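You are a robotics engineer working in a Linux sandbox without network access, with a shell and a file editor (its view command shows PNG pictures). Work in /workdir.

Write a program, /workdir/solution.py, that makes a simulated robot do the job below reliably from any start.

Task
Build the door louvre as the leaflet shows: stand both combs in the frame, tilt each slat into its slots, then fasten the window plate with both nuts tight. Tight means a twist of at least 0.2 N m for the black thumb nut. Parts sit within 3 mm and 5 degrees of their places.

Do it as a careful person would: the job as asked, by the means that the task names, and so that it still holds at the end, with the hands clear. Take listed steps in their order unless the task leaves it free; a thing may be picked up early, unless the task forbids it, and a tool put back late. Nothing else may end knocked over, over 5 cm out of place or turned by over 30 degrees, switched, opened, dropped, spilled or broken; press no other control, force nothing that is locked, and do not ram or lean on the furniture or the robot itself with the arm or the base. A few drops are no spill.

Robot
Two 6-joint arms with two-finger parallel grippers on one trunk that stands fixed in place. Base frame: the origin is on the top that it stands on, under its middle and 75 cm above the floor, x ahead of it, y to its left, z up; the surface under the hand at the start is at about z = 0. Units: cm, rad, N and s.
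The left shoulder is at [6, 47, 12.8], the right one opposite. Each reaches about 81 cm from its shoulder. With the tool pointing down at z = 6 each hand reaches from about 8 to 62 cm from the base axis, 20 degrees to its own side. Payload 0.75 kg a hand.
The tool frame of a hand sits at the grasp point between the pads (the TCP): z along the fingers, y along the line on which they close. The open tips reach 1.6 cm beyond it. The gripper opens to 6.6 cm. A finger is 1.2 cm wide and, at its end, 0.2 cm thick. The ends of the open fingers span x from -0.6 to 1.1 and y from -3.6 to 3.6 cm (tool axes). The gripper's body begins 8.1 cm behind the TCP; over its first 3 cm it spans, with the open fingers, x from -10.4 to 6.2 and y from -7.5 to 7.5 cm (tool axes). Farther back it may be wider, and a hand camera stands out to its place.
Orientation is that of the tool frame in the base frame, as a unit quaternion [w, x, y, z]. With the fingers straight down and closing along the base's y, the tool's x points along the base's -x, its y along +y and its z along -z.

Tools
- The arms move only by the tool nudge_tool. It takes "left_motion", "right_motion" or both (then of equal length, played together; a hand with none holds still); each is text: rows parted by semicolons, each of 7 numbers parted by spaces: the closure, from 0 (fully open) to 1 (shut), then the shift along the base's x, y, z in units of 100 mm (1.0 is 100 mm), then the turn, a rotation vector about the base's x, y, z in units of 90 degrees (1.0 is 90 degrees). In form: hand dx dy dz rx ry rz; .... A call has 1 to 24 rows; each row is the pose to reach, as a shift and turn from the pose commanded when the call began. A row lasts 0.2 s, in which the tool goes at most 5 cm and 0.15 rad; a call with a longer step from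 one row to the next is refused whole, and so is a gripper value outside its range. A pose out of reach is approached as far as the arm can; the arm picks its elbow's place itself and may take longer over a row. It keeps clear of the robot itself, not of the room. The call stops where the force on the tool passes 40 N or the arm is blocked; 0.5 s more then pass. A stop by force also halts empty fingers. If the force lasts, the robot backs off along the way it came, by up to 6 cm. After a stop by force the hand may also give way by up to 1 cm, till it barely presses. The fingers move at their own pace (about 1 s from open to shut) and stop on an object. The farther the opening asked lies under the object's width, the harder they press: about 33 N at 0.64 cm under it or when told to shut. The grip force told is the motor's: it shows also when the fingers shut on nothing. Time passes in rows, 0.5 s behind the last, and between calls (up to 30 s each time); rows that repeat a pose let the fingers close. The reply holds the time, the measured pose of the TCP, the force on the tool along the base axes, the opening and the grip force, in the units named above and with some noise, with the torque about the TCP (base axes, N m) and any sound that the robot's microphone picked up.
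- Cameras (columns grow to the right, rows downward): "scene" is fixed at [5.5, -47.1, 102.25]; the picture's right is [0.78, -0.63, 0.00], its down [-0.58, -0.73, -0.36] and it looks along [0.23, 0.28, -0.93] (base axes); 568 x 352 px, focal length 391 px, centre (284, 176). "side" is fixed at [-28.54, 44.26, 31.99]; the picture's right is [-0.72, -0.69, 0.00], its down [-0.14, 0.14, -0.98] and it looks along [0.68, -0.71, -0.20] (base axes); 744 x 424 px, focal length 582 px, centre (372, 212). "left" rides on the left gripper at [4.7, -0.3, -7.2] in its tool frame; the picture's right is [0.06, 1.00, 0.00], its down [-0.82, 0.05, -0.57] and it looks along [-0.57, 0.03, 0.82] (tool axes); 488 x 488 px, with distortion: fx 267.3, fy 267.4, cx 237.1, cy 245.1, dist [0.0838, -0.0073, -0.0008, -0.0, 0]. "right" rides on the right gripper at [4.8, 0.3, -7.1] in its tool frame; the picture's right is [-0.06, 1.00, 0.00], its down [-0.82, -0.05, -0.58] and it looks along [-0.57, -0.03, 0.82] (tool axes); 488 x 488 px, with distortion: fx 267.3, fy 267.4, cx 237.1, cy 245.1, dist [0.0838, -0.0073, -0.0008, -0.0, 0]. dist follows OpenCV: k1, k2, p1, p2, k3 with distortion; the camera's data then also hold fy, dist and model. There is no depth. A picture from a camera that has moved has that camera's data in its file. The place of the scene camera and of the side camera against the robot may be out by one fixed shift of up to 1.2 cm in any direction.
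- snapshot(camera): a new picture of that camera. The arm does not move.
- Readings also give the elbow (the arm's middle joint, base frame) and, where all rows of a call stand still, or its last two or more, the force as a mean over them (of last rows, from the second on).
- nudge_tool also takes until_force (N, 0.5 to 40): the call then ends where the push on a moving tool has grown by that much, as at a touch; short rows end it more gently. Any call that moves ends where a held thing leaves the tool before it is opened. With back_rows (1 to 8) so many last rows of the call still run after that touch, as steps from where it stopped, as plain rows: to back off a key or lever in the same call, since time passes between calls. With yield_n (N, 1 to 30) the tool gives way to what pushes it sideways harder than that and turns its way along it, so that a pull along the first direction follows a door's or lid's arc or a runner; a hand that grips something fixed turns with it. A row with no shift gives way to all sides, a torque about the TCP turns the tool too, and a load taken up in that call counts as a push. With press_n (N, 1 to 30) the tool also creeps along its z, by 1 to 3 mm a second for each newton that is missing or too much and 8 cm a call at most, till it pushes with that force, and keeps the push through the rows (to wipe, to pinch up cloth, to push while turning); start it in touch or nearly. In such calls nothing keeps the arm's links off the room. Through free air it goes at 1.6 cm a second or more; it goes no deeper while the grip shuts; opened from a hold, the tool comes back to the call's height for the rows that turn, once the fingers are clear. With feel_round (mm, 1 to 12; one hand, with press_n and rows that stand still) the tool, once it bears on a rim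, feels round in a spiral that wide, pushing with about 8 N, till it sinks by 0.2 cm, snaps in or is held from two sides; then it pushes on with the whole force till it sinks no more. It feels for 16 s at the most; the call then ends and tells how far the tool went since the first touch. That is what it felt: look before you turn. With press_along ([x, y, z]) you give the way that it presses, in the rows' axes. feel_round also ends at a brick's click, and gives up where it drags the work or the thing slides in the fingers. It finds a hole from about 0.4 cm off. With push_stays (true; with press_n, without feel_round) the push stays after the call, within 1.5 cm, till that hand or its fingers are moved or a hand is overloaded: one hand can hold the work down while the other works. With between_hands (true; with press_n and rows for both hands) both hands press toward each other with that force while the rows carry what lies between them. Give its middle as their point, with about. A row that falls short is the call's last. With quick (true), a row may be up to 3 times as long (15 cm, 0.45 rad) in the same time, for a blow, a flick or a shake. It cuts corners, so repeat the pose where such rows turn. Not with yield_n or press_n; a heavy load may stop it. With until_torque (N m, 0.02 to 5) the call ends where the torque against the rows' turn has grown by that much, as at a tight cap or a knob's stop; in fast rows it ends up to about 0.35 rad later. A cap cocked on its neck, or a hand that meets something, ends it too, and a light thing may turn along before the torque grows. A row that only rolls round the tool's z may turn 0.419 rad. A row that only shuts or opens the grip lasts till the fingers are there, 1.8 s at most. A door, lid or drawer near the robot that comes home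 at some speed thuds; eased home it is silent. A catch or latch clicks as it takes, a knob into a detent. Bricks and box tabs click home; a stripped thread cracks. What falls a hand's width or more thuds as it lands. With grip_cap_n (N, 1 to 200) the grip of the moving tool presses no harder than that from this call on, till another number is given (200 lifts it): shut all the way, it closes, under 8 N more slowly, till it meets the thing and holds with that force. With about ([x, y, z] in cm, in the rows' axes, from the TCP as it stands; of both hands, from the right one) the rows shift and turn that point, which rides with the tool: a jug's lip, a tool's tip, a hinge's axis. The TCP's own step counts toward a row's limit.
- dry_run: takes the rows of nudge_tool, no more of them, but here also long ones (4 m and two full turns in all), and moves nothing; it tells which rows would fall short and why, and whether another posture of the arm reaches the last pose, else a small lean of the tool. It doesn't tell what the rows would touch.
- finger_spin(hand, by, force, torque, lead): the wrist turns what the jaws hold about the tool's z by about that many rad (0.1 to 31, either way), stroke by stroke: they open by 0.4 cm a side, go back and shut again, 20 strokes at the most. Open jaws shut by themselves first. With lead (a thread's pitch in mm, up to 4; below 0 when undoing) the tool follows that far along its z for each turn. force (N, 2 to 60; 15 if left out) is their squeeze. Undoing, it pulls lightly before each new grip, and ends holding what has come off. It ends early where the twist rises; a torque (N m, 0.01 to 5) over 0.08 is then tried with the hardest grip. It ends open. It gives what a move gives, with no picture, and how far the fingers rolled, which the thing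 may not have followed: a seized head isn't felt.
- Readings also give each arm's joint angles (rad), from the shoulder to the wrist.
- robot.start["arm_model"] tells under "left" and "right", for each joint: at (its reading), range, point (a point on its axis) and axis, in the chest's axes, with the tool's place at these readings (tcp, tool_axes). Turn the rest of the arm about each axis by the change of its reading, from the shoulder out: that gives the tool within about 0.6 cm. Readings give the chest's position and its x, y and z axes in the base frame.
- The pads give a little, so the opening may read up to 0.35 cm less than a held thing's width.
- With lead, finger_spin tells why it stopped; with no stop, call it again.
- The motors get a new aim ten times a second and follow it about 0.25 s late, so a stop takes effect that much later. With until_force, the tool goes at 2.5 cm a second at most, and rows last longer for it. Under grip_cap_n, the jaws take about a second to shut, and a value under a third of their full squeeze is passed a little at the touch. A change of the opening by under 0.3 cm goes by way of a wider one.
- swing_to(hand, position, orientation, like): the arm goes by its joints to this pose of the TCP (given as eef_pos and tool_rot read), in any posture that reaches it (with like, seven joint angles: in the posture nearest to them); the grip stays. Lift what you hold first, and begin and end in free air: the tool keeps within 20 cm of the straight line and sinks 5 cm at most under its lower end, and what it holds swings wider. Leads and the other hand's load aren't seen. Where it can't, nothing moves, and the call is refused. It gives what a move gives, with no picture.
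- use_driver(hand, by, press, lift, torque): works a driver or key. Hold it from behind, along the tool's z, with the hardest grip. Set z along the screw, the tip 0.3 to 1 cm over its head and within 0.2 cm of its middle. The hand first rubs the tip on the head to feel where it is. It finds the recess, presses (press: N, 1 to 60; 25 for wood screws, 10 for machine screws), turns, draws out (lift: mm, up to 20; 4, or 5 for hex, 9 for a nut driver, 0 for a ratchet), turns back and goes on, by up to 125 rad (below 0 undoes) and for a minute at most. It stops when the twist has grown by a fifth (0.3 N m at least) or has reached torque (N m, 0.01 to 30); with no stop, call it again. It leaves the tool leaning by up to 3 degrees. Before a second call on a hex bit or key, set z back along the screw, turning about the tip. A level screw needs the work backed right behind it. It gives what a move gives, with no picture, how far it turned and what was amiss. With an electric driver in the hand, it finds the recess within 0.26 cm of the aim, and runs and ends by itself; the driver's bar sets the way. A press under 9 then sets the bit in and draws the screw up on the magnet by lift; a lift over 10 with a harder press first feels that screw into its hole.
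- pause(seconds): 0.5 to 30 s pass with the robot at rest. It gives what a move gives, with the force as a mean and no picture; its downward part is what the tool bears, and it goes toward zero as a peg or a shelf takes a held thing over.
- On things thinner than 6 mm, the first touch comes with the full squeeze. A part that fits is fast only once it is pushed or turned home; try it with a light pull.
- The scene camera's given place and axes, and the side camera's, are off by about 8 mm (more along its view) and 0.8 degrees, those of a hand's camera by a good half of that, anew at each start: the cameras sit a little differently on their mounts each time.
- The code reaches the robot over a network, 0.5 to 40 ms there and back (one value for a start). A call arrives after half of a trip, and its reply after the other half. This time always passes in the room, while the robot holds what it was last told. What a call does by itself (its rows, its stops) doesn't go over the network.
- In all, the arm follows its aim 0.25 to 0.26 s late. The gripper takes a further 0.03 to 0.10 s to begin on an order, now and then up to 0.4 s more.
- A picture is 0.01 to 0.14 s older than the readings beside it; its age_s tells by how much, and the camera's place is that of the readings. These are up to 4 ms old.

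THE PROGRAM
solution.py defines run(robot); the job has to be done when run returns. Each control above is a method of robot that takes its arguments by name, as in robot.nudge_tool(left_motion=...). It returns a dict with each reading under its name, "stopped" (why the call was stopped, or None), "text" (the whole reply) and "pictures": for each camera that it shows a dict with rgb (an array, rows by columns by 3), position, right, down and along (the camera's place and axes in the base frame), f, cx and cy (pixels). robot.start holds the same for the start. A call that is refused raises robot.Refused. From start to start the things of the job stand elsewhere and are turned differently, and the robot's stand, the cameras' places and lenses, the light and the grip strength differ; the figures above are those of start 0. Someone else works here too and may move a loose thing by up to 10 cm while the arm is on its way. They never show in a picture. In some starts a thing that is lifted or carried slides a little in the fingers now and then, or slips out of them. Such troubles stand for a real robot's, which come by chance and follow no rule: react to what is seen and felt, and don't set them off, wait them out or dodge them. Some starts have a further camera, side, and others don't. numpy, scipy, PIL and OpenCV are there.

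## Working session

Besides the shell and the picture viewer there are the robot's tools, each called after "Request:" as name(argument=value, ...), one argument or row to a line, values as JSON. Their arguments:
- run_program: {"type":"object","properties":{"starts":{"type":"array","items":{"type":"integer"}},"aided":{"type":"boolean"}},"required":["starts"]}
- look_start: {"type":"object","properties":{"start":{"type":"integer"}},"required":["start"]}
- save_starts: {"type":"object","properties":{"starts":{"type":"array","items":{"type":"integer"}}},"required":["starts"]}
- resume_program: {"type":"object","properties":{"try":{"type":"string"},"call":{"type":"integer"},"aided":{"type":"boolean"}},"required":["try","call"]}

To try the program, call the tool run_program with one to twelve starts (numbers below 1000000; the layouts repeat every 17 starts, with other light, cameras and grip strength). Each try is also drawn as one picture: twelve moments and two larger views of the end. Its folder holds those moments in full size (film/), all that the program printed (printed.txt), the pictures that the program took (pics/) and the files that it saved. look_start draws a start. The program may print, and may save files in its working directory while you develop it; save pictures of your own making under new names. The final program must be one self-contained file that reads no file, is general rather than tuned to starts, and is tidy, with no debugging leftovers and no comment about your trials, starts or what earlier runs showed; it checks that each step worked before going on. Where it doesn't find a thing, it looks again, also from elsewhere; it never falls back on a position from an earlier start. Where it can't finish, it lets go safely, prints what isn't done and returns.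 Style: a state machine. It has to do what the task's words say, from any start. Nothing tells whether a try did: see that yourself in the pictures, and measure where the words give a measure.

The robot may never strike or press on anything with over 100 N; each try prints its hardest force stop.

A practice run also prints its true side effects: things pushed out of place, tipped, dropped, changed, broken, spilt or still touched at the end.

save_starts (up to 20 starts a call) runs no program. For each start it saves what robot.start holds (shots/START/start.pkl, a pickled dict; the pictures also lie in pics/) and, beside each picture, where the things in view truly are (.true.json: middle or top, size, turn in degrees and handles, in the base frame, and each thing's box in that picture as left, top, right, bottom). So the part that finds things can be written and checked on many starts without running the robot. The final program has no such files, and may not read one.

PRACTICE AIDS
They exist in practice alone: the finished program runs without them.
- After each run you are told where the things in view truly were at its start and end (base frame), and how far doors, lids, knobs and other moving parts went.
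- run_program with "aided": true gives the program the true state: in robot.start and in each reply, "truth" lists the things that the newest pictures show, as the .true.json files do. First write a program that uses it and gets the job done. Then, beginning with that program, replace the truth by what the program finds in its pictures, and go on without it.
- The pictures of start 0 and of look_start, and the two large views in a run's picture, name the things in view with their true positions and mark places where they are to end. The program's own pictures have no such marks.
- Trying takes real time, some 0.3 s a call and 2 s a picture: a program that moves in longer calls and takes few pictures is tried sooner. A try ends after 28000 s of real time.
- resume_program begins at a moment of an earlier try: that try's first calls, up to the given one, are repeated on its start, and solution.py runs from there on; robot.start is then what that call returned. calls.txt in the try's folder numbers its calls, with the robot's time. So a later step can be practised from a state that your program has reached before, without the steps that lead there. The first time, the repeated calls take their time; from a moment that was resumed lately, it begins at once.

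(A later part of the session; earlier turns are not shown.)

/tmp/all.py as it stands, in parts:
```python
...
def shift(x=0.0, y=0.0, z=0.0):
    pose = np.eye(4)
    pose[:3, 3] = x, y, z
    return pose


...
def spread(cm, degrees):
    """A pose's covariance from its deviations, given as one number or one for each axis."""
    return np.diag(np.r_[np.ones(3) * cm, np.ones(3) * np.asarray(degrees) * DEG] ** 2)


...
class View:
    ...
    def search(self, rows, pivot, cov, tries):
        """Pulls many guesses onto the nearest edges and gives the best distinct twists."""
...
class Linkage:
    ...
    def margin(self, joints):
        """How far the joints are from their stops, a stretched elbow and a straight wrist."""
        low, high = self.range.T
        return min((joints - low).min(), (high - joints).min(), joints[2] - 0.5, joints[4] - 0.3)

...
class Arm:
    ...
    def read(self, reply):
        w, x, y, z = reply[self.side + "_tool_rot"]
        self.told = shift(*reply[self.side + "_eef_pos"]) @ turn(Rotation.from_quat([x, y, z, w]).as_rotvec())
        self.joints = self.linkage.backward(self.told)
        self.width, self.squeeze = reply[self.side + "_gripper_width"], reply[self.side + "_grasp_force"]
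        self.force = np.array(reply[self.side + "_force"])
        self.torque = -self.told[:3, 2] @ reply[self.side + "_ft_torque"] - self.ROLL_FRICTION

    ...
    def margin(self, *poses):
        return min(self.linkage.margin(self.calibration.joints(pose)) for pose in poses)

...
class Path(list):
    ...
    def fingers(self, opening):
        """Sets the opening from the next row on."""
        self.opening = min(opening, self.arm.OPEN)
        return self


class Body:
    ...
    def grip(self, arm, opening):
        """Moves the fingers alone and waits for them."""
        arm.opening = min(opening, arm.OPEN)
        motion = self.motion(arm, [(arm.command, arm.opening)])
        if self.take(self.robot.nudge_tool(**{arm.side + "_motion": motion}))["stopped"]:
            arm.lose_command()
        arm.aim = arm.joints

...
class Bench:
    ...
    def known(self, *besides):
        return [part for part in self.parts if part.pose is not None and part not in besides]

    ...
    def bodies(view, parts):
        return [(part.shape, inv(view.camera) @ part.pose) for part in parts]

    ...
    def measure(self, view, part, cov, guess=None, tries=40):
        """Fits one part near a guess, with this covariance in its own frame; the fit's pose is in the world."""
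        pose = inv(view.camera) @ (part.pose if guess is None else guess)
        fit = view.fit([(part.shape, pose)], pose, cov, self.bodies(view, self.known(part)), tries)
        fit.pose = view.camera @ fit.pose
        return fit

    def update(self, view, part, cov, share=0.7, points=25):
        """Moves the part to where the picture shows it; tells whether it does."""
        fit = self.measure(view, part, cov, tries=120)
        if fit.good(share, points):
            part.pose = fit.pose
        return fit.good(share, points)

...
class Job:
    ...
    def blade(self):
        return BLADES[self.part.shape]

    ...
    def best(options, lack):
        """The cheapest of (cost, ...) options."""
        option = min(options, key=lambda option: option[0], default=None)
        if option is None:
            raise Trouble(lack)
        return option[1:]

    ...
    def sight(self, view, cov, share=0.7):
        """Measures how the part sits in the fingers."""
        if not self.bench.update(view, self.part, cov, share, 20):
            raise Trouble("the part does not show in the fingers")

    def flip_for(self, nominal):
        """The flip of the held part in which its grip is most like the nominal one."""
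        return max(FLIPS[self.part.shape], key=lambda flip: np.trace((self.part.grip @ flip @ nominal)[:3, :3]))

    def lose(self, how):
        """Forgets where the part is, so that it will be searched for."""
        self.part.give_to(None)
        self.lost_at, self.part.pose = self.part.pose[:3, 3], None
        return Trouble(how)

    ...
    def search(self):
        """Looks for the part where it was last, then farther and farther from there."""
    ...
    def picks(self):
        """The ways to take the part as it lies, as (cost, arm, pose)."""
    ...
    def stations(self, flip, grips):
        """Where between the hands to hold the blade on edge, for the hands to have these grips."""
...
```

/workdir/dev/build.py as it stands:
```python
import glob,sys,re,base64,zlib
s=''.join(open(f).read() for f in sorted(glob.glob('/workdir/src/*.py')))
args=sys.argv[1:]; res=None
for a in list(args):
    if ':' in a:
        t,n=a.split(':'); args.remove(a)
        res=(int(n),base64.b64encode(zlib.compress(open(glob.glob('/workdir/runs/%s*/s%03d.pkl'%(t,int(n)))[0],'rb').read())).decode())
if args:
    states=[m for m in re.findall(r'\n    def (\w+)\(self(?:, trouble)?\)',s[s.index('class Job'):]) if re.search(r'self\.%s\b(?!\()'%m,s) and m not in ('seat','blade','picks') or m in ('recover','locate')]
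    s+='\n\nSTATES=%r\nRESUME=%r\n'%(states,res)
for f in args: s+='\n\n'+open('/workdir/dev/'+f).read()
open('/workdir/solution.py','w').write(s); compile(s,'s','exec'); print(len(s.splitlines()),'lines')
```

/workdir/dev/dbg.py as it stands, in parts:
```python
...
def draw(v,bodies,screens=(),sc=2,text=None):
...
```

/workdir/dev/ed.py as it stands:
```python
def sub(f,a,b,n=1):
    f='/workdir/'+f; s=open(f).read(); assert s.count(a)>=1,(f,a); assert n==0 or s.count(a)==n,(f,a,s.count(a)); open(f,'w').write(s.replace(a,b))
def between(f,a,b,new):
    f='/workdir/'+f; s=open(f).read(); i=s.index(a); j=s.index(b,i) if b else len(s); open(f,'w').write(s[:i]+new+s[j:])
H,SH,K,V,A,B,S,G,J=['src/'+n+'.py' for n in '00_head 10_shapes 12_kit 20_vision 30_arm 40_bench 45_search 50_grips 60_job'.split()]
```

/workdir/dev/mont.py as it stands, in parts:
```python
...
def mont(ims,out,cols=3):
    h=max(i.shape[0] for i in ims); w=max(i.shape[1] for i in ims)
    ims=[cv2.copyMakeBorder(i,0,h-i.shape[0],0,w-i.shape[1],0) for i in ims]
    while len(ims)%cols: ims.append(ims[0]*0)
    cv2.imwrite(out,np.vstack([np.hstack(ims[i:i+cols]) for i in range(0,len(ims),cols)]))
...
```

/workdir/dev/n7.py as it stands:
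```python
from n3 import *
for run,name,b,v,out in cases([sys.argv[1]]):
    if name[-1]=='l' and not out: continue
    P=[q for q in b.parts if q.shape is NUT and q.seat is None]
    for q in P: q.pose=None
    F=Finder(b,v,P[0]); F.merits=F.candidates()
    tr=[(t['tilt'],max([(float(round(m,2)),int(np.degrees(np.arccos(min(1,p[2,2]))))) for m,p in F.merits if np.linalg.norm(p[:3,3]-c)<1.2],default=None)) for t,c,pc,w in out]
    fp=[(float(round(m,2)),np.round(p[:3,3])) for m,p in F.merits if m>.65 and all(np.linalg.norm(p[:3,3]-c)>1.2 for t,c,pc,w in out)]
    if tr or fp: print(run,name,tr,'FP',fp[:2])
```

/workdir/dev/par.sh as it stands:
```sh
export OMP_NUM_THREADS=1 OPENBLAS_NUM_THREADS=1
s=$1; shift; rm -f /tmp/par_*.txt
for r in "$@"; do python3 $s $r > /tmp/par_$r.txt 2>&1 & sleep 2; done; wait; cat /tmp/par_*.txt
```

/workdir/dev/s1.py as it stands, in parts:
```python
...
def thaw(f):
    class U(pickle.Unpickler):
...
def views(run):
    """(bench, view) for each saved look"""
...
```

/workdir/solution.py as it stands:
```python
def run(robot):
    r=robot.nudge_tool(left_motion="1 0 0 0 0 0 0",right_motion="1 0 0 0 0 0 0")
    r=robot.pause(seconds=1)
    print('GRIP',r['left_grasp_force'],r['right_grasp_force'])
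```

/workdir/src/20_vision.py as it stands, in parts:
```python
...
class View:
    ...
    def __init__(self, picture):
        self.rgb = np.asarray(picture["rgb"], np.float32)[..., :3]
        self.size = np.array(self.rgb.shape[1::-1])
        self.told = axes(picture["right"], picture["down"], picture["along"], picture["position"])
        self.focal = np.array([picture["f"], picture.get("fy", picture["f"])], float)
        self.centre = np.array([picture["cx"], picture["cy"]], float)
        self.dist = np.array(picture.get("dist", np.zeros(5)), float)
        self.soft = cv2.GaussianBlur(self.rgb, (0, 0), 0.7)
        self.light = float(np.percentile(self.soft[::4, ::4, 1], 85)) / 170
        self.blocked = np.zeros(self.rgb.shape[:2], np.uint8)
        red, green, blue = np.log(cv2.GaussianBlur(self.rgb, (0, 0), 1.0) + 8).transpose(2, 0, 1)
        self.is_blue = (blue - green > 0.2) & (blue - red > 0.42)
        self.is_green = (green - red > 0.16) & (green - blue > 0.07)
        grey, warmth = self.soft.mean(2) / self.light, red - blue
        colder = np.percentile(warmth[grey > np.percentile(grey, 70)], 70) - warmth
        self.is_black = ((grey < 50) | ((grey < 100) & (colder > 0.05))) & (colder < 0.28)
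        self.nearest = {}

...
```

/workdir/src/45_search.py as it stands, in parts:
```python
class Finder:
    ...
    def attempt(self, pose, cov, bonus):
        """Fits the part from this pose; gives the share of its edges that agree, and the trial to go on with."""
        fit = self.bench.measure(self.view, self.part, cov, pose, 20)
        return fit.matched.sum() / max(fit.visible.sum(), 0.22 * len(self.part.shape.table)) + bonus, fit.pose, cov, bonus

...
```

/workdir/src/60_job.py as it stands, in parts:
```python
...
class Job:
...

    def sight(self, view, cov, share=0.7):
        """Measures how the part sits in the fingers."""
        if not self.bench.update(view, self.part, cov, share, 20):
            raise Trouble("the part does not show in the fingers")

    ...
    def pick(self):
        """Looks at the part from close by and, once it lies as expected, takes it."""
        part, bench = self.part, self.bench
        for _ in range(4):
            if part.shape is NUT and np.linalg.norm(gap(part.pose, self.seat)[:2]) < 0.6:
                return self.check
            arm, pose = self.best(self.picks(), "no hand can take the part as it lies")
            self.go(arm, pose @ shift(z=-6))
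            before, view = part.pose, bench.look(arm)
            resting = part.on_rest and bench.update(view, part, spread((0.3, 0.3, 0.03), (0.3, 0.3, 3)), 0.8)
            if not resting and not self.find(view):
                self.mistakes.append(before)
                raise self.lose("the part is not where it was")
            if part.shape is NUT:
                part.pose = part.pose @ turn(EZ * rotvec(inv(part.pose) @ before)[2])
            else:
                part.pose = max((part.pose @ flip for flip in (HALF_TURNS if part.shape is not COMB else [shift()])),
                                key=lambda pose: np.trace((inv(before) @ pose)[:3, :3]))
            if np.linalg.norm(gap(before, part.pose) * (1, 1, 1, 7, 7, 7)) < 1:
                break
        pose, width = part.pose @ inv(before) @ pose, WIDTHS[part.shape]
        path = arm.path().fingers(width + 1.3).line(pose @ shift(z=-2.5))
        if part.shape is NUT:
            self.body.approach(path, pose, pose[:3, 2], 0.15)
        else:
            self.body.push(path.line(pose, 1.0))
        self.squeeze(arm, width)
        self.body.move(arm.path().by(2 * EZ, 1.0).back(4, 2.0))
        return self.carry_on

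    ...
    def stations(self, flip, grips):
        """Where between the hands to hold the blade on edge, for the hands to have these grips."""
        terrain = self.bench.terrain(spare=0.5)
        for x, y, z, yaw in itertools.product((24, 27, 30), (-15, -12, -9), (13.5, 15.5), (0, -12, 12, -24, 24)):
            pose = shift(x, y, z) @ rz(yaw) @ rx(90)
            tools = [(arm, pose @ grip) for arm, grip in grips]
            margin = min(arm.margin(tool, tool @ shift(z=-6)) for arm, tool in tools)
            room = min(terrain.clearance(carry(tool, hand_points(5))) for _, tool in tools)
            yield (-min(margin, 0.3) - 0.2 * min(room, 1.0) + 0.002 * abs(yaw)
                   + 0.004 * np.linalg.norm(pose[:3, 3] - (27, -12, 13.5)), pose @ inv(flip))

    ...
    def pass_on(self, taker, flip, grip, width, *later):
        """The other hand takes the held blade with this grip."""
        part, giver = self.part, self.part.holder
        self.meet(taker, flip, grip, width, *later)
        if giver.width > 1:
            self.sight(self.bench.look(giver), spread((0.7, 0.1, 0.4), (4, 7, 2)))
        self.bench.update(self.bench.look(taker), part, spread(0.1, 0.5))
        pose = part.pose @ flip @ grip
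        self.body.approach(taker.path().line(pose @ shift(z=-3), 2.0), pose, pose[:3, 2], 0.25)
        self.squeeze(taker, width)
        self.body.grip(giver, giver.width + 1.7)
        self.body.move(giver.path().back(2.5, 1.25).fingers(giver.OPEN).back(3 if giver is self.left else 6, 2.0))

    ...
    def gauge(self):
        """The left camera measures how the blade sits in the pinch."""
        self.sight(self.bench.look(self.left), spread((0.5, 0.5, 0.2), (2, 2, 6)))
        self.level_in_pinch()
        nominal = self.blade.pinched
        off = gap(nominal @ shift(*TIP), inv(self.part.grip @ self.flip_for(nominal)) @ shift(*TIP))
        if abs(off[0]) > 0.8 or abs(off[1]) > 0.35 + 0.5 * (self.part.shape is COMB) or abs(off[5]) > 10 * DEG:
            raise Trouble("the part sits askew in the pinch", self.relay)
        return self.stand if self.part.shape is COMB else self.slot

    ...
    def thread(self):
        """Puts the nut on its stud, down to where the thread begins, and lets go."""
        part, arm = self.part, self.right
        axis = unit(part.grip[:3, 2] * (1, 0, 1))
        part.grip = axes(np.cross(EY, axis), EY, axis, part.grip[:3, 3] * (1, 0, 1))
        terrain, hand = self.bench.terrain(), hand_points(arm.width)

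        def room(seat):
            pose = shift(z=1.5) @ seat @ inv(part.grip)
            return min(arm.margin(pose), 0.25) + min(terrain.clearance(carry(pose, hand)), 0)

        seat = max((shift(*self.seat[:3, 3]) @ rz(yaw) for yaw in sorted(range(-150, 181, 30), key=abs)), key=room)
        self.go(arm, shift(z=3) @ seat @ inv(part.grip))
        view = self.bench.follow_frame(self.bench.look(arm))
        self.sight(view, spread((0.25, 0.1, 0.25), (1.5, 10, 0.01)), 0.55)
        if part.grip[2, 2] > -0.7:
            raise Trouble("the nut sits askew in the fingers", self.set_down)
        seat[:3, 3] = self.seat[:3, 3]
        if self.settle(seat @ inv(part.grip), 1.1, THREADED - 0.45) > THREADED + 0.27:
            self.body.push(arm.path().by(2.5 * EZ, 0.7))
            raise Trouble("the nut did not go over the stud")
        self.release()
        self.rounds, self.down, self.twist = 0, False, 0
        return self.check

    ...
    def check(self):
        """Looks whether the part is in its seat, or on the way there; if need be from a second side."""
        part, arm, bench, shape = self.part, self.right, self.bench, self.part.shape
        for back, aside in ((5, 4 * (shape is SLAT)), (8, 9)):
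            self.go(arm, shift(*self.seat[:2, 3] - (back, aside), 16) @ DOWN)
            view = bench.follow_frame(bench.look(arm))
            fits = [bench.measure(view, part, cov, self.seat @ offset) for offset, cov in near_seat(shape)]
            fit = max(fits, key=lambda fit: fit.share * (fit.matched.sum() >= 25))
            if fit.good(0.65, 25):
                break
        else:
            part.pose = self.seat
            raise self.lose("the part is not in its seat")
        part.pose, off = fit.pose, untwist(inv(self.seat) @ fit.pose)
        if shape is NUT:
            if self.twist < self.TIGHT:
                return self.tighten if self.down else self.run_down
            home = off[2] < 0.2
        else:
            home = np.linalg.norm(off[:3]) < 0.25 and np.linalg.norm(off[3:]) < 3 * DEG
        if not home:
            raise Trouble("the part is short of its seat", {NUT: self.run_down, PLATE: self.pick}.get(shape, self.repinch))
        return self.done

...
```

View /workdir/v/a.png

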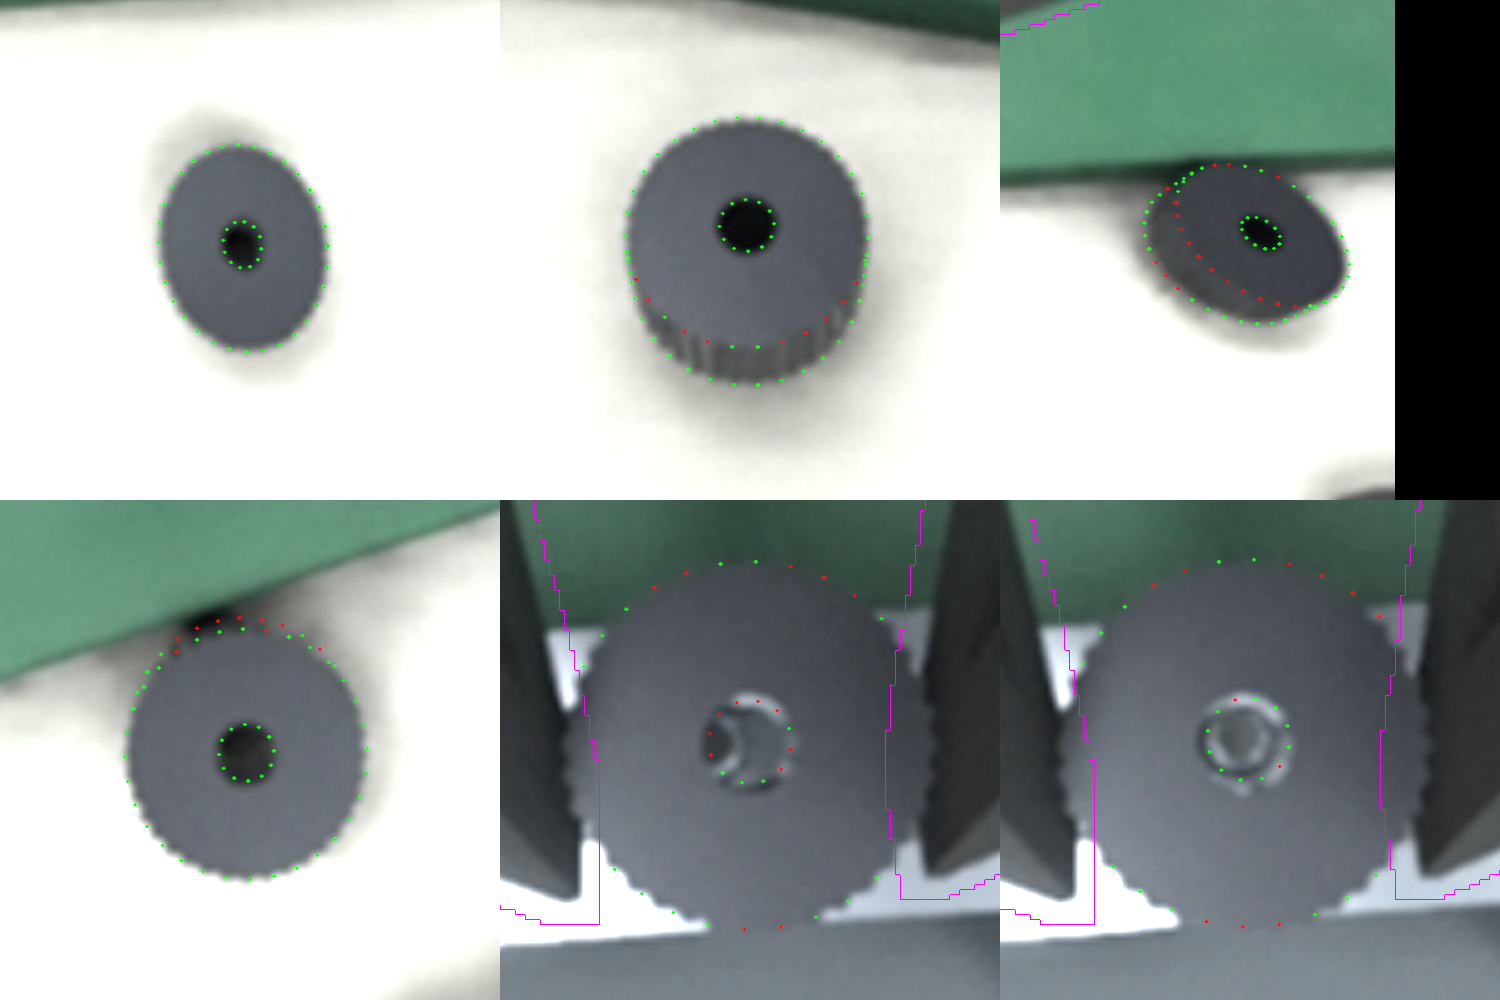

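```bash
cd /workdir/dev; cat > p1.py <<'E'
from ed import *
sub(V,'& (colder < 0.28)','& (np.abs(colder) < 0.28)')
sub(S,'''        return fit.matched.sum() / max(fit.visible.sum(), 0.22 * len(self.part.shape.table)) + bonus, fit.pose, cov, bonus''',
'''        least = (0.18 if self.nut else 0.22) * len(self.part.shape.table)
        return fit.matched.sum() / max(fit.visible.sum(), least) + bonus, fit.pose, cov, bonus''')
sub(J,'''    def sight(self, view, cov, share=0.7):
        """Measures how the part sits in the fingers."""
        if not self.bench.update(view, self.part, cov, share, 20):''','''    def sight(self, view, cov, share=0.7, points=20):
        """Measures how the part sits in the fingers."""
        if not self.bench.update(view, self.part, cov, share, points):''')
sub(J,'(1.5, 10, 0.01)), 0.55)','(1.5, 10, 0.01)), 0.48, 15)')
sub(J,'''            arm, pose = self.best(self.picks(), "no hand can take the part as it lies")
''','''            options = list(self.picks())
            if not options:
                self.mistakes.append(part.pose)
                raise self.lose("no hand can take the part as it lies")
            arm, pose = self.best(options, "")
''')
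E
python3 p1.py; (bash par.sh n7.py $(cd ../runs; ls -d 013_* | head -8) > /tmp/n7.txt 2>&1 &); cd ..; sed -n '52,112p' runs/016_start29/printed.txt | cut -c1-150; sed -n '474,500p;630,650p' runs/016_start29/printed.txt | cut -c1-150
```

```text
== stand call 33 t 43 real 84 steps left 14
  34  47.9 move  r [-0.03  0.09  0.07 -0.26 -0.2   0.02] F [ 0.1 -0.9  1.1] w 0.22
  34  47.9 move  l [-0.25 -0.07  0.08 -0.08  0.05 -0.28] F [-2.3  6.2 -0.1] w 6.58
  35       look  l 0.86 518 [-0.   -0.1   0.12  0.2   0.19  0.22]
           meas    0.90 299 [ 0.15 -0.05 -0.09  0.26  0.   -0.09]
  36       look  r 0.96 327 [ 0.01  0.11  0.    0.04 -0.    0.11]
           frame           [ 0.   -0.04  0.03  0.    0.03  0.  ] tot [ 0.   -0.04  0.03  0.    0.03  0.  ]
           meas    0.95 198 [ 0.    0.    0.01 -0.18 -0.19 -0.  ]
  37  49.6 move  r [-0.01  0.06  0.03  0.17 -0.33 -0.04] F [-0.2  0.5  0.4] w 0.22
  38  53.9 push  r [-0.01 -0.04 -0.23  0.22  0.37 -0.3 ] F [ 0.5  0.9 -0.4] w 0.22
  39       look  l 0.84 468 [-0.04  0.02  0.03  0.18  0.03  0.12]
           meas    0.92 239 [ 0.01  0.06 -0.01  0.08  0.47  0.33]
== slide_home call 39 t 54 real 105 steps left 14
  40  56.4 push  r [ 0.03 -0.06  0.12  0.16 -0.02 -0.16] F [-0.5  0.4  1.6] w 0.22
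  41  57.3 grip  r [-0.01  0.03 -0.07  0.08  0.08  0.  ] F [0.3 0.5 2.2] w 0.87
  42  58.9 push  r [-0.07 -0.11 -0.17 -0.29  0.17  0.29] F [ 0.8  0.3 -0.9] w 0.87
== check call 42 t 59 real 114 steps left 14
  43  62.1 move  r [-0.16 -0.1  -0.27 -0.12  0.66  0.09] F [3.7 1.3 0.8] w 6.61
  43  62.1 move  l [-0.12  0.01  0.   -0.33  0.04  0.01] F [ 1.1 -2.8  1.6] w 6.58
  44       look  r 0.94 570 [ 0.03 -0.05  0.05 -0.22  0.03 -0.01]
           frame           [ 0.05  0.03 -0.04 -0.01 -0.1   0.02] tot [ 0.06 -0.01 -0.01 -0.01 -0.07  0.03]
           meas    0.91 243 [ 0.03  0.03 -0.    0.34 -0.12  0.05]
           meas    0.92 246 [ 0.03 -0.92  0.02  0.37 -0.11  0.  ]
           meas    0.93 248 [-0.14 -1.64  0.06 -1.8   0.25 -0.77]
           meas    0.30 76 [-0.01 -0.24  0.01 -0.58  0.1   1.09]
   TRUTH comb plate [ 0.05 -5.    0.  ] -90.0 90   seen [-0.06  0.14  0.36  0.76  1.8   0.25]
Setback in check: the part is short of its seat
== repinch call 44 t 62 real 119 steps left 14
  45  66.0 move  r [ 0.2   0.2   0.38  0.7  -0.61  0.09] F [-2.5 -0.8 -0.3] w 6.61
  45  66.0 move  l [ 0.17  0.07 -0.33  0.48 -0.19  0.25] F [-1.2  2.7 -1.4] w 6.58
  46  68.1 move  r [ 0.02 -0.13 -0.   -0.33  0.32 -0.31] F [ 0.1 -0.8  1.6] w 0.92
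  47  69.4 push  r [ 0.04  0.07  0.03  0.26 -0.23 -0.18] F [ 1.5 -0.1  1.1] w 0.92
  48  70.3 grip  r [-0.02 -0.   -0.05 -0.08 -0.08  0.09] F [1.2 0.3 4. ] w 0.25
== slide_home call 48 t 70 real 126 steps left 14
  49  71.3 push  r [ 0.    0.17  0.5   0.49 -0.14  0.28] F [-1.4  0.1  6.2] w 0.25
  50  73.7 push  r [-0.1   0.04 -0.34 -0.13  0.37  0.38] F [ 0.8  1.  -3. ] w 0.22
Setback in slide_home: the part did not slide home
== recover call 50 t 74 real 131 steps left 14
== carry_on call 50 t 74 real 131 steps left 14
== show call 50 t 74 real 131 steps left 14
  51  78.2 move  r [ 0.05 -0.02 -0.25 -0.5   0.01 -0.02] F [1.3 2.5 0.5] w 0.25
  51  78.2 move  l [ 0.23  0.04 -0.04 -0.39 -0.21  0.14] F [ 0.6 -1.2  1.3] w 6.58
== gauge call 51 t 78 real 137 steps left 14
  52       look  l 0.61 639 [-0.    0.02  0.05  0.02  0.03 -0.06]
           meas    0.99 171 [ 0.08 -0.74  0.22 -0.32 -0.15  0.03]
== stand call 52 t 78 real 139 steps left 14
  53  82.7 move  r [-0.01  0.05  0.22  0.05 -0.23  0.03] F [ 0.3 -0.9  1.1] w 0.25
  53  82.7 move  l [ 0.03  0.09  0.36 -0.25 -0.18  0.13] F [-3.3  6.1 -0.2] w 6.58
  54       look  l 0.84 477 [-0.06 -0.02 -0.03 -0.    0.02  0.1 ]
           meas    0.91 302 [ 0.13 -0.42 -0.03  0.16 -0.18 -0.4 ]
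  55       look  r 0.92 361 [-0.05  0.05 -0.05  0.04 -0.01 -0.05]
           frame           [-0.05 -0.01  0.04  0.    0.08 -0.03] tot [ 0.01 -0.02  0.04 -0.01  0.01  0.  ]
           meas    0.95 199 [-0.   -0.    0.01 -0.23 -0.42 -0.  ]
  56  84.4 move  r [-0.04 -0.13  0.05 -0.12 -0.19 -0.19] F [ 0.2 -0.1  0. ] w 0.25
  57  85.5 move  r [-0.02  0.18  0.05  0.36 -0.01  0.13] F [0.3 0.7 0.5] w 0.25
  58  86.6 move  r [ 0.09 -0.03 -0.   -0.21 -0.25  0.62] F [ 0.9  0.4 -0.1] w 0.25
  59  90.9 push  r [ 0.04 -0.08 -0.09  0.    0.28  0.05] F [ 2.8  0.5 -0.7] w 0.25
  60       look  l 0.84 456 [-0.04  0.03  0.01  0.18  0.07  0.14]
           meas    0.90 270 [-0.04 -0.02  0.01 -0.05  0.33  0.25]
== slide_home call 60 t 91 real 164 steps left 14
  61  93.5 push  r [-0.01 -0.03  0.08  0.11 -0.07  0.35] F [1.3 1.  1.6] w 0.25
 241 363.6 move  l [ 0.14 -0.18  0.14 -0.29 -0.24  0.28] F [-2.6  5.  -1.5] w 6.58
 241 363.6 move  r [-0.12 -0.04  0.05  0.26  0.2   0.19] F [1.8 1.3 0.2] w 6.58
 242       look  l 0.91 384 [-0.09 -0.01  0.07  0.06  0.02  0.05]
           meas    1.00 92 [ 0.01  0.05  0.01  0.01  0.01 -0.03]
 243 365.6 push  l [ 0.02  0.04  0.01  0.23  0.07 -0.18] F [1.7 0.4 0.7] w 4.9
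 244 366.5 grip  l [ 0.03  0.06 -0.18  0.13  0.12 -0.22] F [-0.6 -0.3  3.8] w 3.5
 245 367.8 move  l [-0.14  0.17 -0.4   0.33  0.64 -0.12] F [-0.7  0.5 -1.6] w 3.5
== carry_on call 245 t 368 real 642 steps left 7
== hand_over call 245 t 368 real 642 steps left 7
 247 374.4 move  l [ 0.01  0.01  0.13 -0.05 -0.32 -0.24] F [0.8 0.  1. ] w 3.5
 247 374.4 move  r [-0.11  0.01 -0.19 -0.26  0.27  0.02] F [-0.7 -2.3 -1.2] w 1.96
 248       look  l 0.85 231 [ 0.05 -0.01 -0.01 -0.1  -0.07 -0.04]
           meas    0.66 42 [ 0.07  0.09 -0.26  1.14  3.74 -0.11]
Setback in hand_over: the part does not show in the fingers
== recover call 248 t 374 real 654 steps left 7
 249 375.4 grip  r [ 0.06  0.01  0.    0.02 -0.24 -0.11] F [ 0.1 -3.3 -1. ] w 1.96
 250 376.7 push  r [ 0.01  0.01  0.06  0.23 -0.11  0.14] F [ 0.2 -0.2 -1.7] w 1.96
== carry_on call 250 t 377 real 657 steps left 7
== hand_over call 250 t 377 real 657 steps left 7
 251 378.0 move  l [-0.03 -0.04 -0.09 -0.01  0.16  0.09] F [-0.6  0.8  0.8] w 3.5
 251 378.0 move  r [-0.1   0.03  0.04 -0.07  0.03  0.27] F [-0.4  0.1  1.3] w 1.96
 252       look  l 0.87 232 [ 0.02 -0.01 -0.01 -0.09 -0.08 -0.01]
           meas    0.70 45 [ 0.06  0.1  -0.27  0.7   3.65 -0.14]
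 253       look  r 0.83 999 [ 0.01 -0.01  0.02 -0.18  0.01 -0.09]
           meas    0.98 109 [-0.03  0.02 -0.08 -0.46  0.47  0.05]
 254 380.4 move  r [ 0.11  0.04  0.03  0.   -0.27  0.27] F [0.2 0.5 1.6] w 1.96
 255 381.5 grip  r [ 0.01  0.03 -0.14 -0.07  0.11 -0.35] F [-0.5  0.7  1.6] w 0.08
 317       look  l 1.00 125 [-0.04  0.04  0.03  0.2   0.05 -0.02]
           meas    1.00 86 [-0.   -0.03  0.   -0.   -0.02  0.08]
 318 472.4 push  l [-0.04  0.11 -0.02  0.01  0.08  0.23] F [1.1 0.1 0.7] w 4.9
 319 473.5 grip  l [ 0.02 -0.02 -0.04  0.   -0.12  0.  ] F [ 1.7 -0.8  7.5] w 3.5
 320 474.8 move  l [ 0.01 -0.04 -0.18  0.32  0.17 -0.16] F [-0.1 -0.4 -2.8] w 3.5
== carry_on call 320 t 475 real 825 steps left 4
== hand_over call 320 t 475 real 825 steps left 4
 321 479.3 move  l [ 0.04  0.04  0.13 -0.02 -0.19  0.08] F [0.6 0.1 1.1] w 3.5
 321 479.3 move  r [ 0.04 -0.16  0.09 -0.07  0.04  0.26] F [-1.2 -2.5 -1. ] w 1.96
 322       look  l 0.73 390 [ 0.02 -0.18  0.03 -0.15 -0.01  0.17]
           meas    0.68 41 [-0.13  0.04 -0.    0.36 -0.13  0.54]
Setback in hand_over: the part does not show in the fingers
== recover call 322 t 479 real 833 steps left 4
 323 480.4 grip  r [ 0.03  0.01  0.03  0.02 -0.11 -0.11] F [-1.3 -2.5 -0.9] w 1.96
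 324 481.7 push  r [ 0.01  0.12 -0.16 -0.03 -0.    0.34] F [ 0.2 -3.  -1.7] w 1.96
== carry_on call 324 t 482 real 837 steps left 4
== hand_over call 324 t 482 real 837 steps left 4
 325 483.0 move  l [ 0.    0.04 -0.05 -0.03 -0.19  0.09] F [-1.6  2.3  0.6] w 3.5
 325 483.0 move  r [ 0.06  0.14 -0.04 -0.06 -0.07  0.27] F [-0.4 -0.2  1.1] w 1.96
 326       look  l 0.74 371 [-0.01 -0.13 -0.01 -0.08 -0.05  0.1 ]
           meas    0.85 51 [-0.03  0.06  0.04 -0.51  1.41  0.04]
```

```bash
cd /workdir/dev; cat > q1.py <<'E'
from s1 import *
ims=[]
for name,get in views('016_start29'):
    if name in ('v248l','v322l','v326l'):
        b,v=get(); p=b.body.left.load
        f=b.measure(v,p,spread((0.7, 0.1, 0.4), (4, 7, 2)),tries=120); pose=f.pose; print(name,f.share,f.visible)
        im=draw(v,[(SLAT,inv(v.camera)@pose)],sc=2,flip=True)
        ims.append(im[200:900,100:850])
mont(ims,'/workdir/v/a.png',3)
E
python3 q1.py; grep -A2 "look  l" ../runs/016_start*/printed.txt | grep -A1 "look  l" | grep meas | awk '{print $3,$4}' | tr '\n' ';'
```

```text
v248l 0.65625 [64]
v322l 0.6833333333333333 [60]
v326l 0.6833333333333333 [60]
0.96 156;0.97 191;0.99 164;0.93 159;0.89 129;0.98 163;0.93 184;0.99 164;0.85 153;0.93 140;1.00 49;0.94 58;0.73 58;1.00 53;0.93 57;0.85 66;1.00 90;0.94 60;0.93 74;1.00 90;0.94 59;0.97 78;1.00 86;0.79 49;0.84 65;1.00 86;0.85 51;0.99 76;1.00 86;0.90 54;0.87 68;1.00 88;0.86 54;0.71 56;1.00 86;0.94 58;0.92 73;0.93 162;0.91 181;0.99 163;0.90 299;0.92 239;0.99 171;0.91 302;0.90 270;0.95 158;0.88 175;0.99 165;0.92 281;0.92 250;0.84 41;0.87 52;0.89 71;1.00 51;0.85 52;0.89 70;0.98 48;0.75 47;0.90 73;1.00 49;0.77 48;0.88 70;1.00 90;0.82 49;1.00 78;1.00 92;0.66 42;0.70 45;0.81 66;1.00 90;0.80 47;0.86 68;1.00 86;0.87 53;0.99 80;1.00 86;0.68 41;0.85 51;0.97 77;
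```

View /workdir/v/a.png

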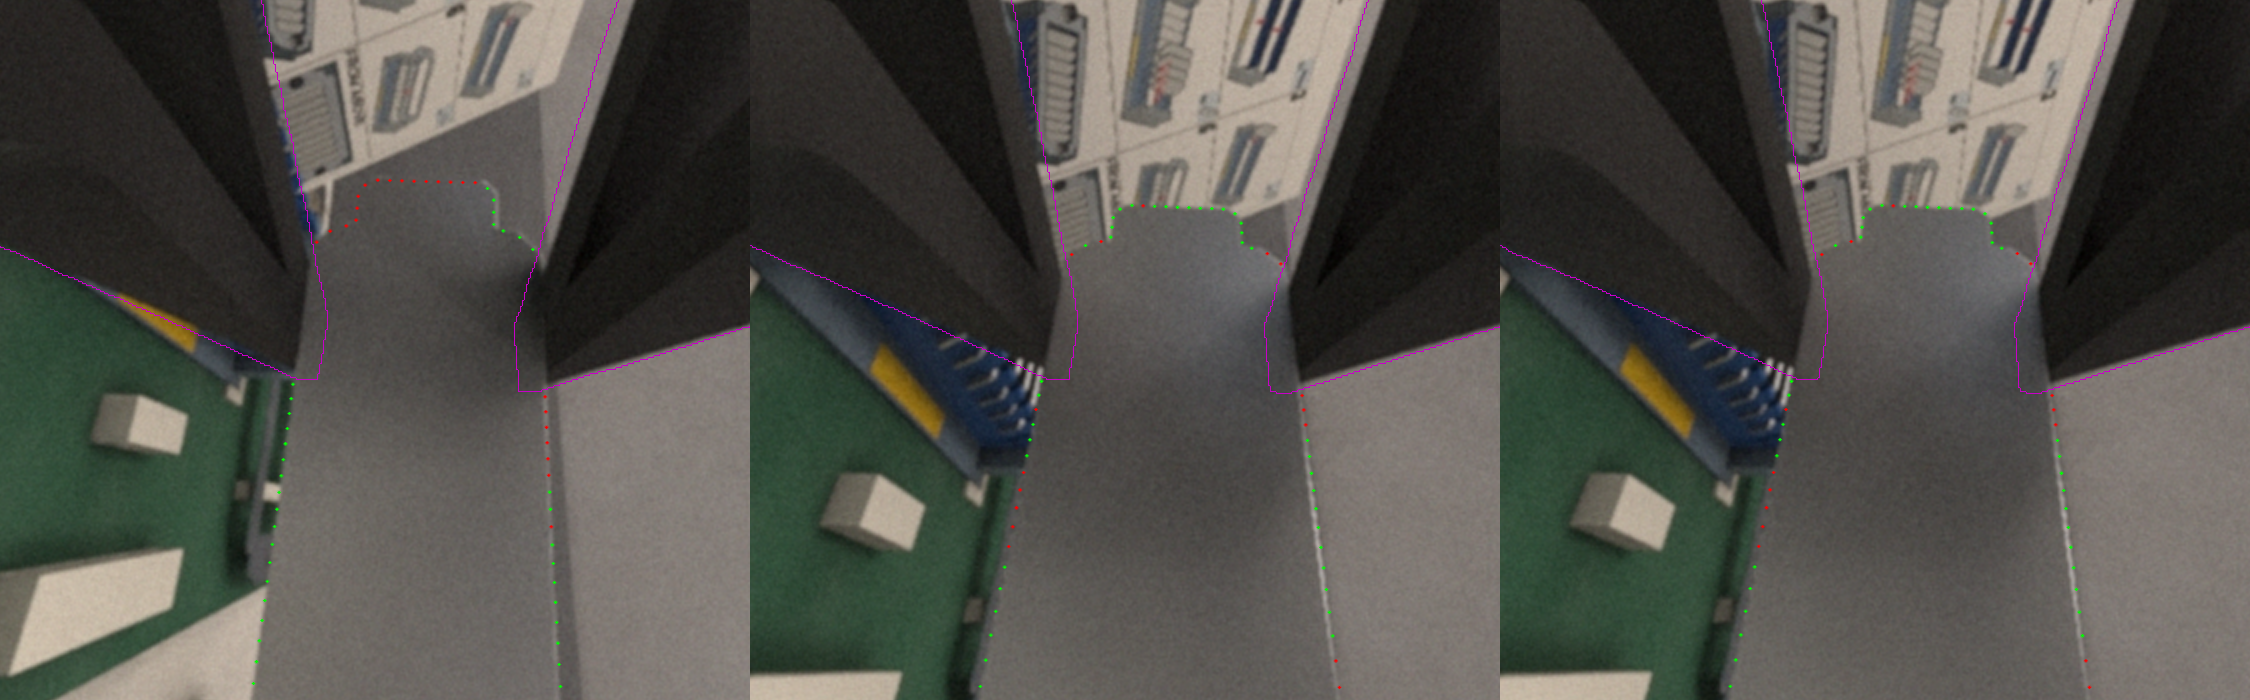

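```bash
cd /workdir/dev; grep -B1 "meas    0.7[13] 5[68]" ../runs/016_start19/printed.txt | grep look; cat > q1.py <<'E'
from s1 import *
import re
L=open('/workdir/runs/016_start19/printed.txt').read().split('\n')
names=['v%03dl'%int(L[i-1].split()[0]) for i,l in enumerate(L) if re.search(r'meas    0.(7[13] 5[68]|84 65)',l) and 'look  l' in L[i-1]]
ims=[]
for name,get in views('016_start19'):
    if name in names:
        b,v=get(); p=b.body.right.load
        f=b.measure(v,p,spread((0.5, 0.5, 0.2), (2, 2, 6)),tries=120); pose=f.pose; print(name,f.share,f.visible,f.six)
        im=draw(v,[(SLAT,inv(v.camera)@pose)],b.bodies(v,b.known(p)),sc=2,flip=True)
        ims.append(im[300:976,100:850])
mont(ims,'/workdir/v/a.png',3)
E
python3 q1.py
```

```text
  98       look  l 0.81 1136 [ 0.11  0.14  0.11  0.06  0.08 -0.04]
 265       look  l 0.82 1130 [ 0.09  0.02  0.09 -0.05  0.04  0.08]
v098l 0.7341772151898734 [79] [ 0.08  0.03 -0.04 -0.   -0.01  0.  ]
v197l 0.8441558441558441 [77] [-0.29 -0.04  0.13  0.    0.   -0.02]
v265l 0.7402597402597403 [77] [ 0.38  0.02 -0.01  0.   -0.   -0.01]
```

View /workdir/v/a.png

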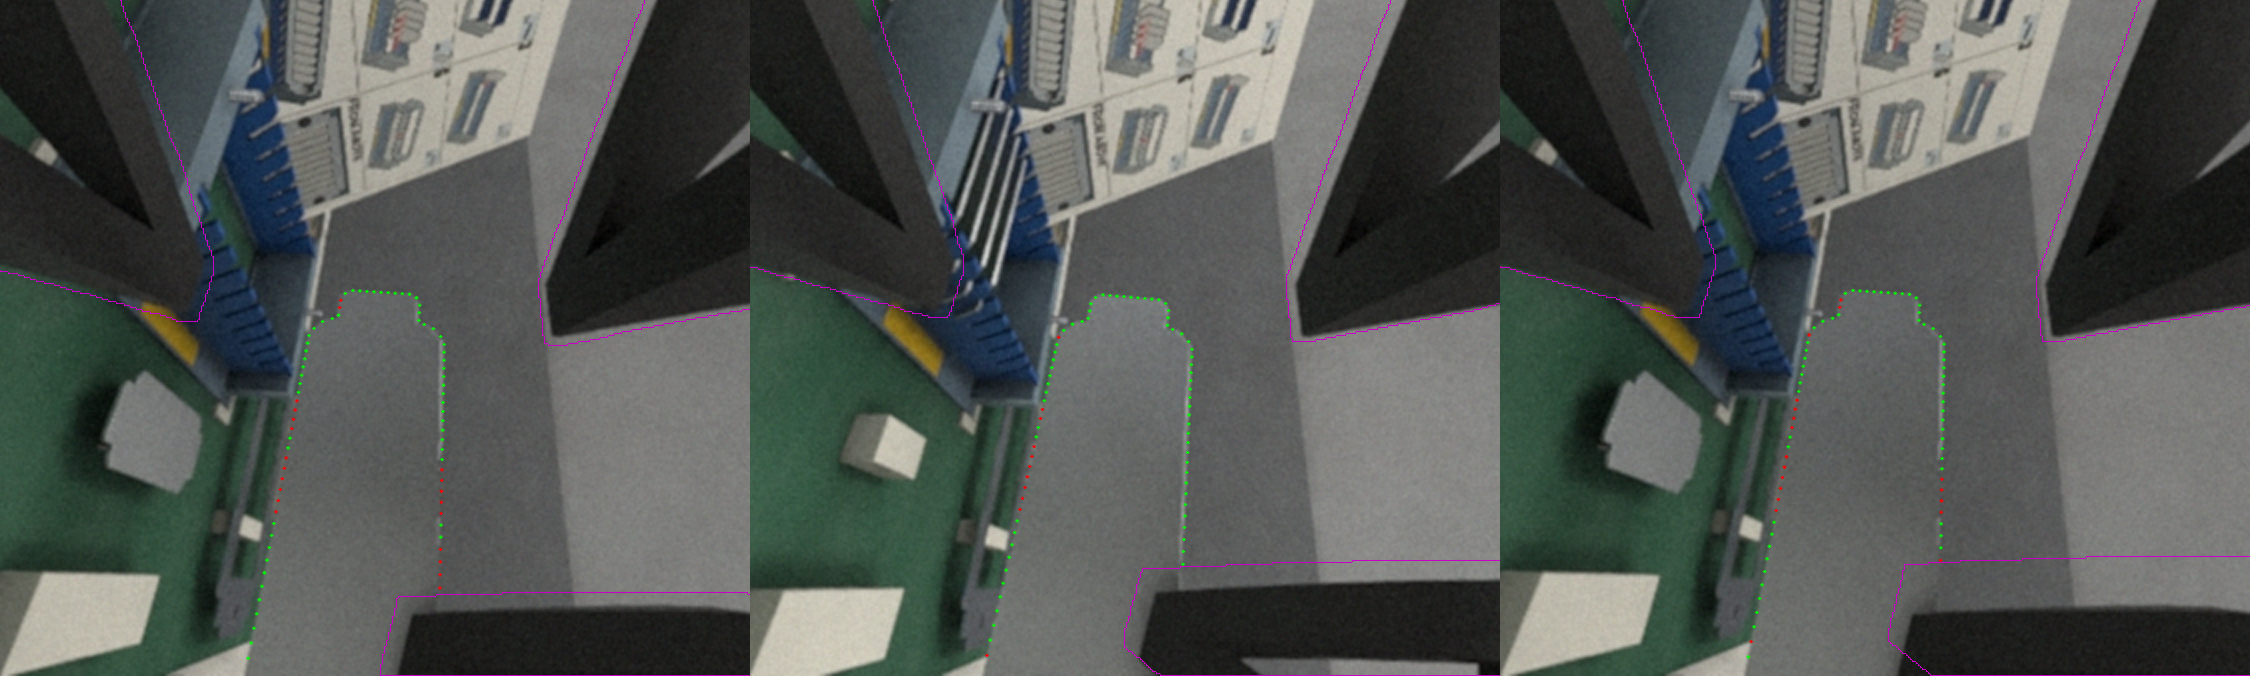

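```bash
cd /workdir/dev; cat > q2.py <<'E'
from s1 import *
import re
for run in ('016_start19','016_start29'):
  L=open('/workdir/runs/%s/printed.txt'%run).read().split('\n')
  calls=[int(l.split()[3]) for l in L if l.startswith('== hand_over')]
  for c in (calls[0],calls[3]):
    job,name=thaw('/workdir/runs/%s/s%03d.pkl'%(run,c)); job.setbacks=0
    flip=job.flip_for(job.blade.held); grips=[(job.left,inv(job.part.grip@flip)),(job.right,job.blade.pinched)]
    best={}
    for cost,pose in job.stations(flip,grips):
        p=pose@flip; yaw=int(round(np.degrees(np.arctan2(p[1,0],p[0,0]))))
        m=min(a.margin(p@g,p@g@shift(z=-6)) for a,g in grips)
        if yaw not in best or cost<best[yaw][0]: best[yaw]=(round(cost,3),round(m,2),p[:3,3])
    print(run,NAMES[job.part.shape],sorted(best.items()))
E
python3 q2.py; cat /tmp/n7.txt | head -80
```

```text
016_start19 comb [(-24, (np.float64(-0.452), np.float64(0.36), array([ 27. , -12. ,  13.5]))), (-12, (np.float64(-0.476), np.float64(0.49), array([ 27. , -12. ,  13.5]))), (0, (np.float64(-0.5), np.float64(0.58), array([ 27. , -12. ,  13.5]))), (12, (np.float64(-0.476), np.float64(0.4), array([ 27. , -12. ,  13.5]))), (24, (np.float64(-0.25), np.float64(0.12), array([30. , -9. , 15.5])))]
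016_start19 slat [(-24, (np.float64(-0.452), np.float64(0.4), array([ 27. , -12. ,  13.5]))), (-12, (np.float64(-0.476), np.float64(0.51), array([ 27. , -12. ,  13.5]))), (0, (np.float64(-0.5), np.float64(0.6), array([ 27. , -12. ,  13.5]))), (12, (np.float64(-0.476), np.float64(0.35), array([ 27. , -12. ,  13.5]))), (24, (np.float64(-0.207), np.float64(0.07), array([30. , -9. , 15.5])))]
016_start29 comb [(-24, (np.float64(-0.445), np.float64(0.29), array([ 27. , -12. ,  13.5]))), (-12, (np.float64(-0.476), np.float64(0.43), array([ 27. , -12. ,  13.5]))), (0, (np.float64(-0.5), np.float64(0.53), array([ 27. , -12. ,  13.5]))), (12, (np.float64(-0.476), np.float64(0.35), array([ 27. , -12. ,  13.5]))), (24, (np.float64(-0.185), np.float64(0.05), array([30. , -9. , 15.5])))]
016_start29 slat [(-24, (np.float64(-0.452), np.float64(0.34), array([ 27. , -12. ,  13.5]))), (-12, (np.float64(-0.476), np.float64(0.46), array([ 27. , -12. ,  13.5]))), (0, (np.float64(-0.5), np.float64(0.54), array([ 27. , -12. ,  13.5]))), (12, (np.float64(-0.476), np.float64(0.33), array([ 27. , -12. ,  13.5]))), (24, (np.float64(-0.204), np.float64(0.07), array([ 24. , -15. ,  15.5])))]
```

```bash
cd /workdir/dev; cat > p1.py <<'E'
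from ed import *
sub(J,'''        """Where between the hands to hold the blade on edge, for the hands to have these grips."""
        terrain = self.bench.terrain(spare=0.5)
''','''        """Where to hold the blade on edge for the hands to have these grips; after a setback, before a new backdrop."""
        terrain, wish = self.bench.terrain(spare=0.5), (0, 12, -12, -24)[self.setbacks % 4]
''')
sub(J,'0.002 * abs(yaw)\n','0.002 * abs(yaw - wish)\n')
sub(J,'spread((0.7, 0.1, 0.4), (4, 7, 2)))','spread((0.7, 0.1, 0.4), (4, 7, 2)), 0.55)')
sub(J,'spread((0.5, 0.5, 0.2), (2, 2, 6)))','spread((0.5, 0.5, 0.2), (2, 2, 6)), 0.64)')
sub(J,'''            fit = max(fits, key=lambda fit: fit.share * (fit.matched.sum() >= 25))
''','''            fit = max(fits, key=lambda fit: (fit.share + 0.05 * (fit is fits[0])) * (fit.matched.sum() >= 25))
''')
E
python3 p1.py; sleep 100; pgrep -f n7.py | wc -l; cat /tmp/n7.txt | cut -c1-150 | head -90
```

```text
2
```

```bash
cd /workdir; while pgrep -f "python3 n7.py" >/dev/null; do sleep 5; done; sleep 1; python3 - <<'E'
import re
tr=[];fp=[]
for l in open('/tmp/n7.txt'):
    a,b=l.split('FP') if 'FP' in l else (l,'')
    tr+=[float(x) for x in re.findall(r'\((\d\.\d+), \d+\)',a)]; tr+=[0]*a.count('None')
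    if '(' in b: fp.append(l.split()[:2]+[b.strip()])
print(sorted(tr)); print(*fp,sep='\n')
E
```

```text
[]
```

```bash
cd /workdir; pgrep -af n7; sleep 20; wc -l /tmp/par_* /tmp/n7.txt; head -c 600 /tmp/n7.txt
```

```text
5996 bash par.sh n7.py 013_start1 013_start12 013_start13 013_start8
   8 /tmp/par_013_start1.txt
   6 /tmp/par_013_start12.txt
   6 /tmp/par_013_start13.txt
   5 /tmp/par_013_start8.txt
  25 /tmp/n7.txt
  50 total
013_start1 v031r [(22, (0.89, 22)), (0, (1.01, 0))] FP []
013_start1 v033r [(0, (0.87, 0))] FP [(0.66, array([ 35., -19.,   2.]))]
013_start1 v058r [(22, (0.79, 19))] FP []
013_start1 v060r [(22, (0.95, 9))] FP []
013_start1 v062r [(22, (0.95, 18))] FP []
013_start1 v070r [] FP [(0.79, array([21., -1.,  1.])), (0.77, array([21., -1.,  1.]))]
013_start1 v108r [] FP [(0.69, array([ 40., -38.,   7.]))]
013_start1 v122r [(22, (0.95, 21))] FP []
013_start12 v006l [(0, (0.89, 0))] FP [(0.82, array([50.,  5.,  2.])), (0.71, array([50.,  5.,  2.]))]
013_start12 v009l [(0, (0.96, 0))] FP []
013_start12
```

```bash
cd /workdir; cut -c1-150 /tmp/n7.txt | tail -16; cd dev; python3 build.py dbg.py
```

```text
013_start12 v009l [(0, (0.96, 0))] FP []
013_start12 v010r [] FP [(0.67, array([43., -7.,  3.]))]
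013_start12 v012l [(0, (0.87, 0))] FP [(0.67, array([50.,  6.,  2.])), (0.65, array([51.,  6.,  2.]))]
013_start12 v032r [(0, (0.92, 0))] FP []
013_start12 v034r [(0, (0.9, 0))] FP []
013_start13 v010r [] FP [(0.74, array([42., -1.,  2.])), (0.71, array([42., -1.,  3.]))]
013_start13 v031r [(50, (0.87, 50)), (27, (0.9, 27))] FP []
013_start13 v033r [(50, (0.78, 54)), (27, (0.85, 26))] FP []
013_start13 v049r [(50, (0.79, 47))] FP []
013_start13 v051r [(50, (0.89, 49))] FP [(0.69, array([ 44., -10.,   3.]))]
013_start13 v053r [(50, (0.89, 50))] FP []
013_start8 v010r [] FP [(0.65, array([45., -8.,  4.]))]
013_start8 v031r [(0, (1.04, 0))] FP []
013_start8 v033r [(0, (0.92, 0))] FP []
013_start8 v057r [(90, (0.81, 89))] FP [(0.72, array([ 40., -18.,   7.]))]
013_start8 v059r [(90, (0.92, 91))] FP []
2082 lines
```

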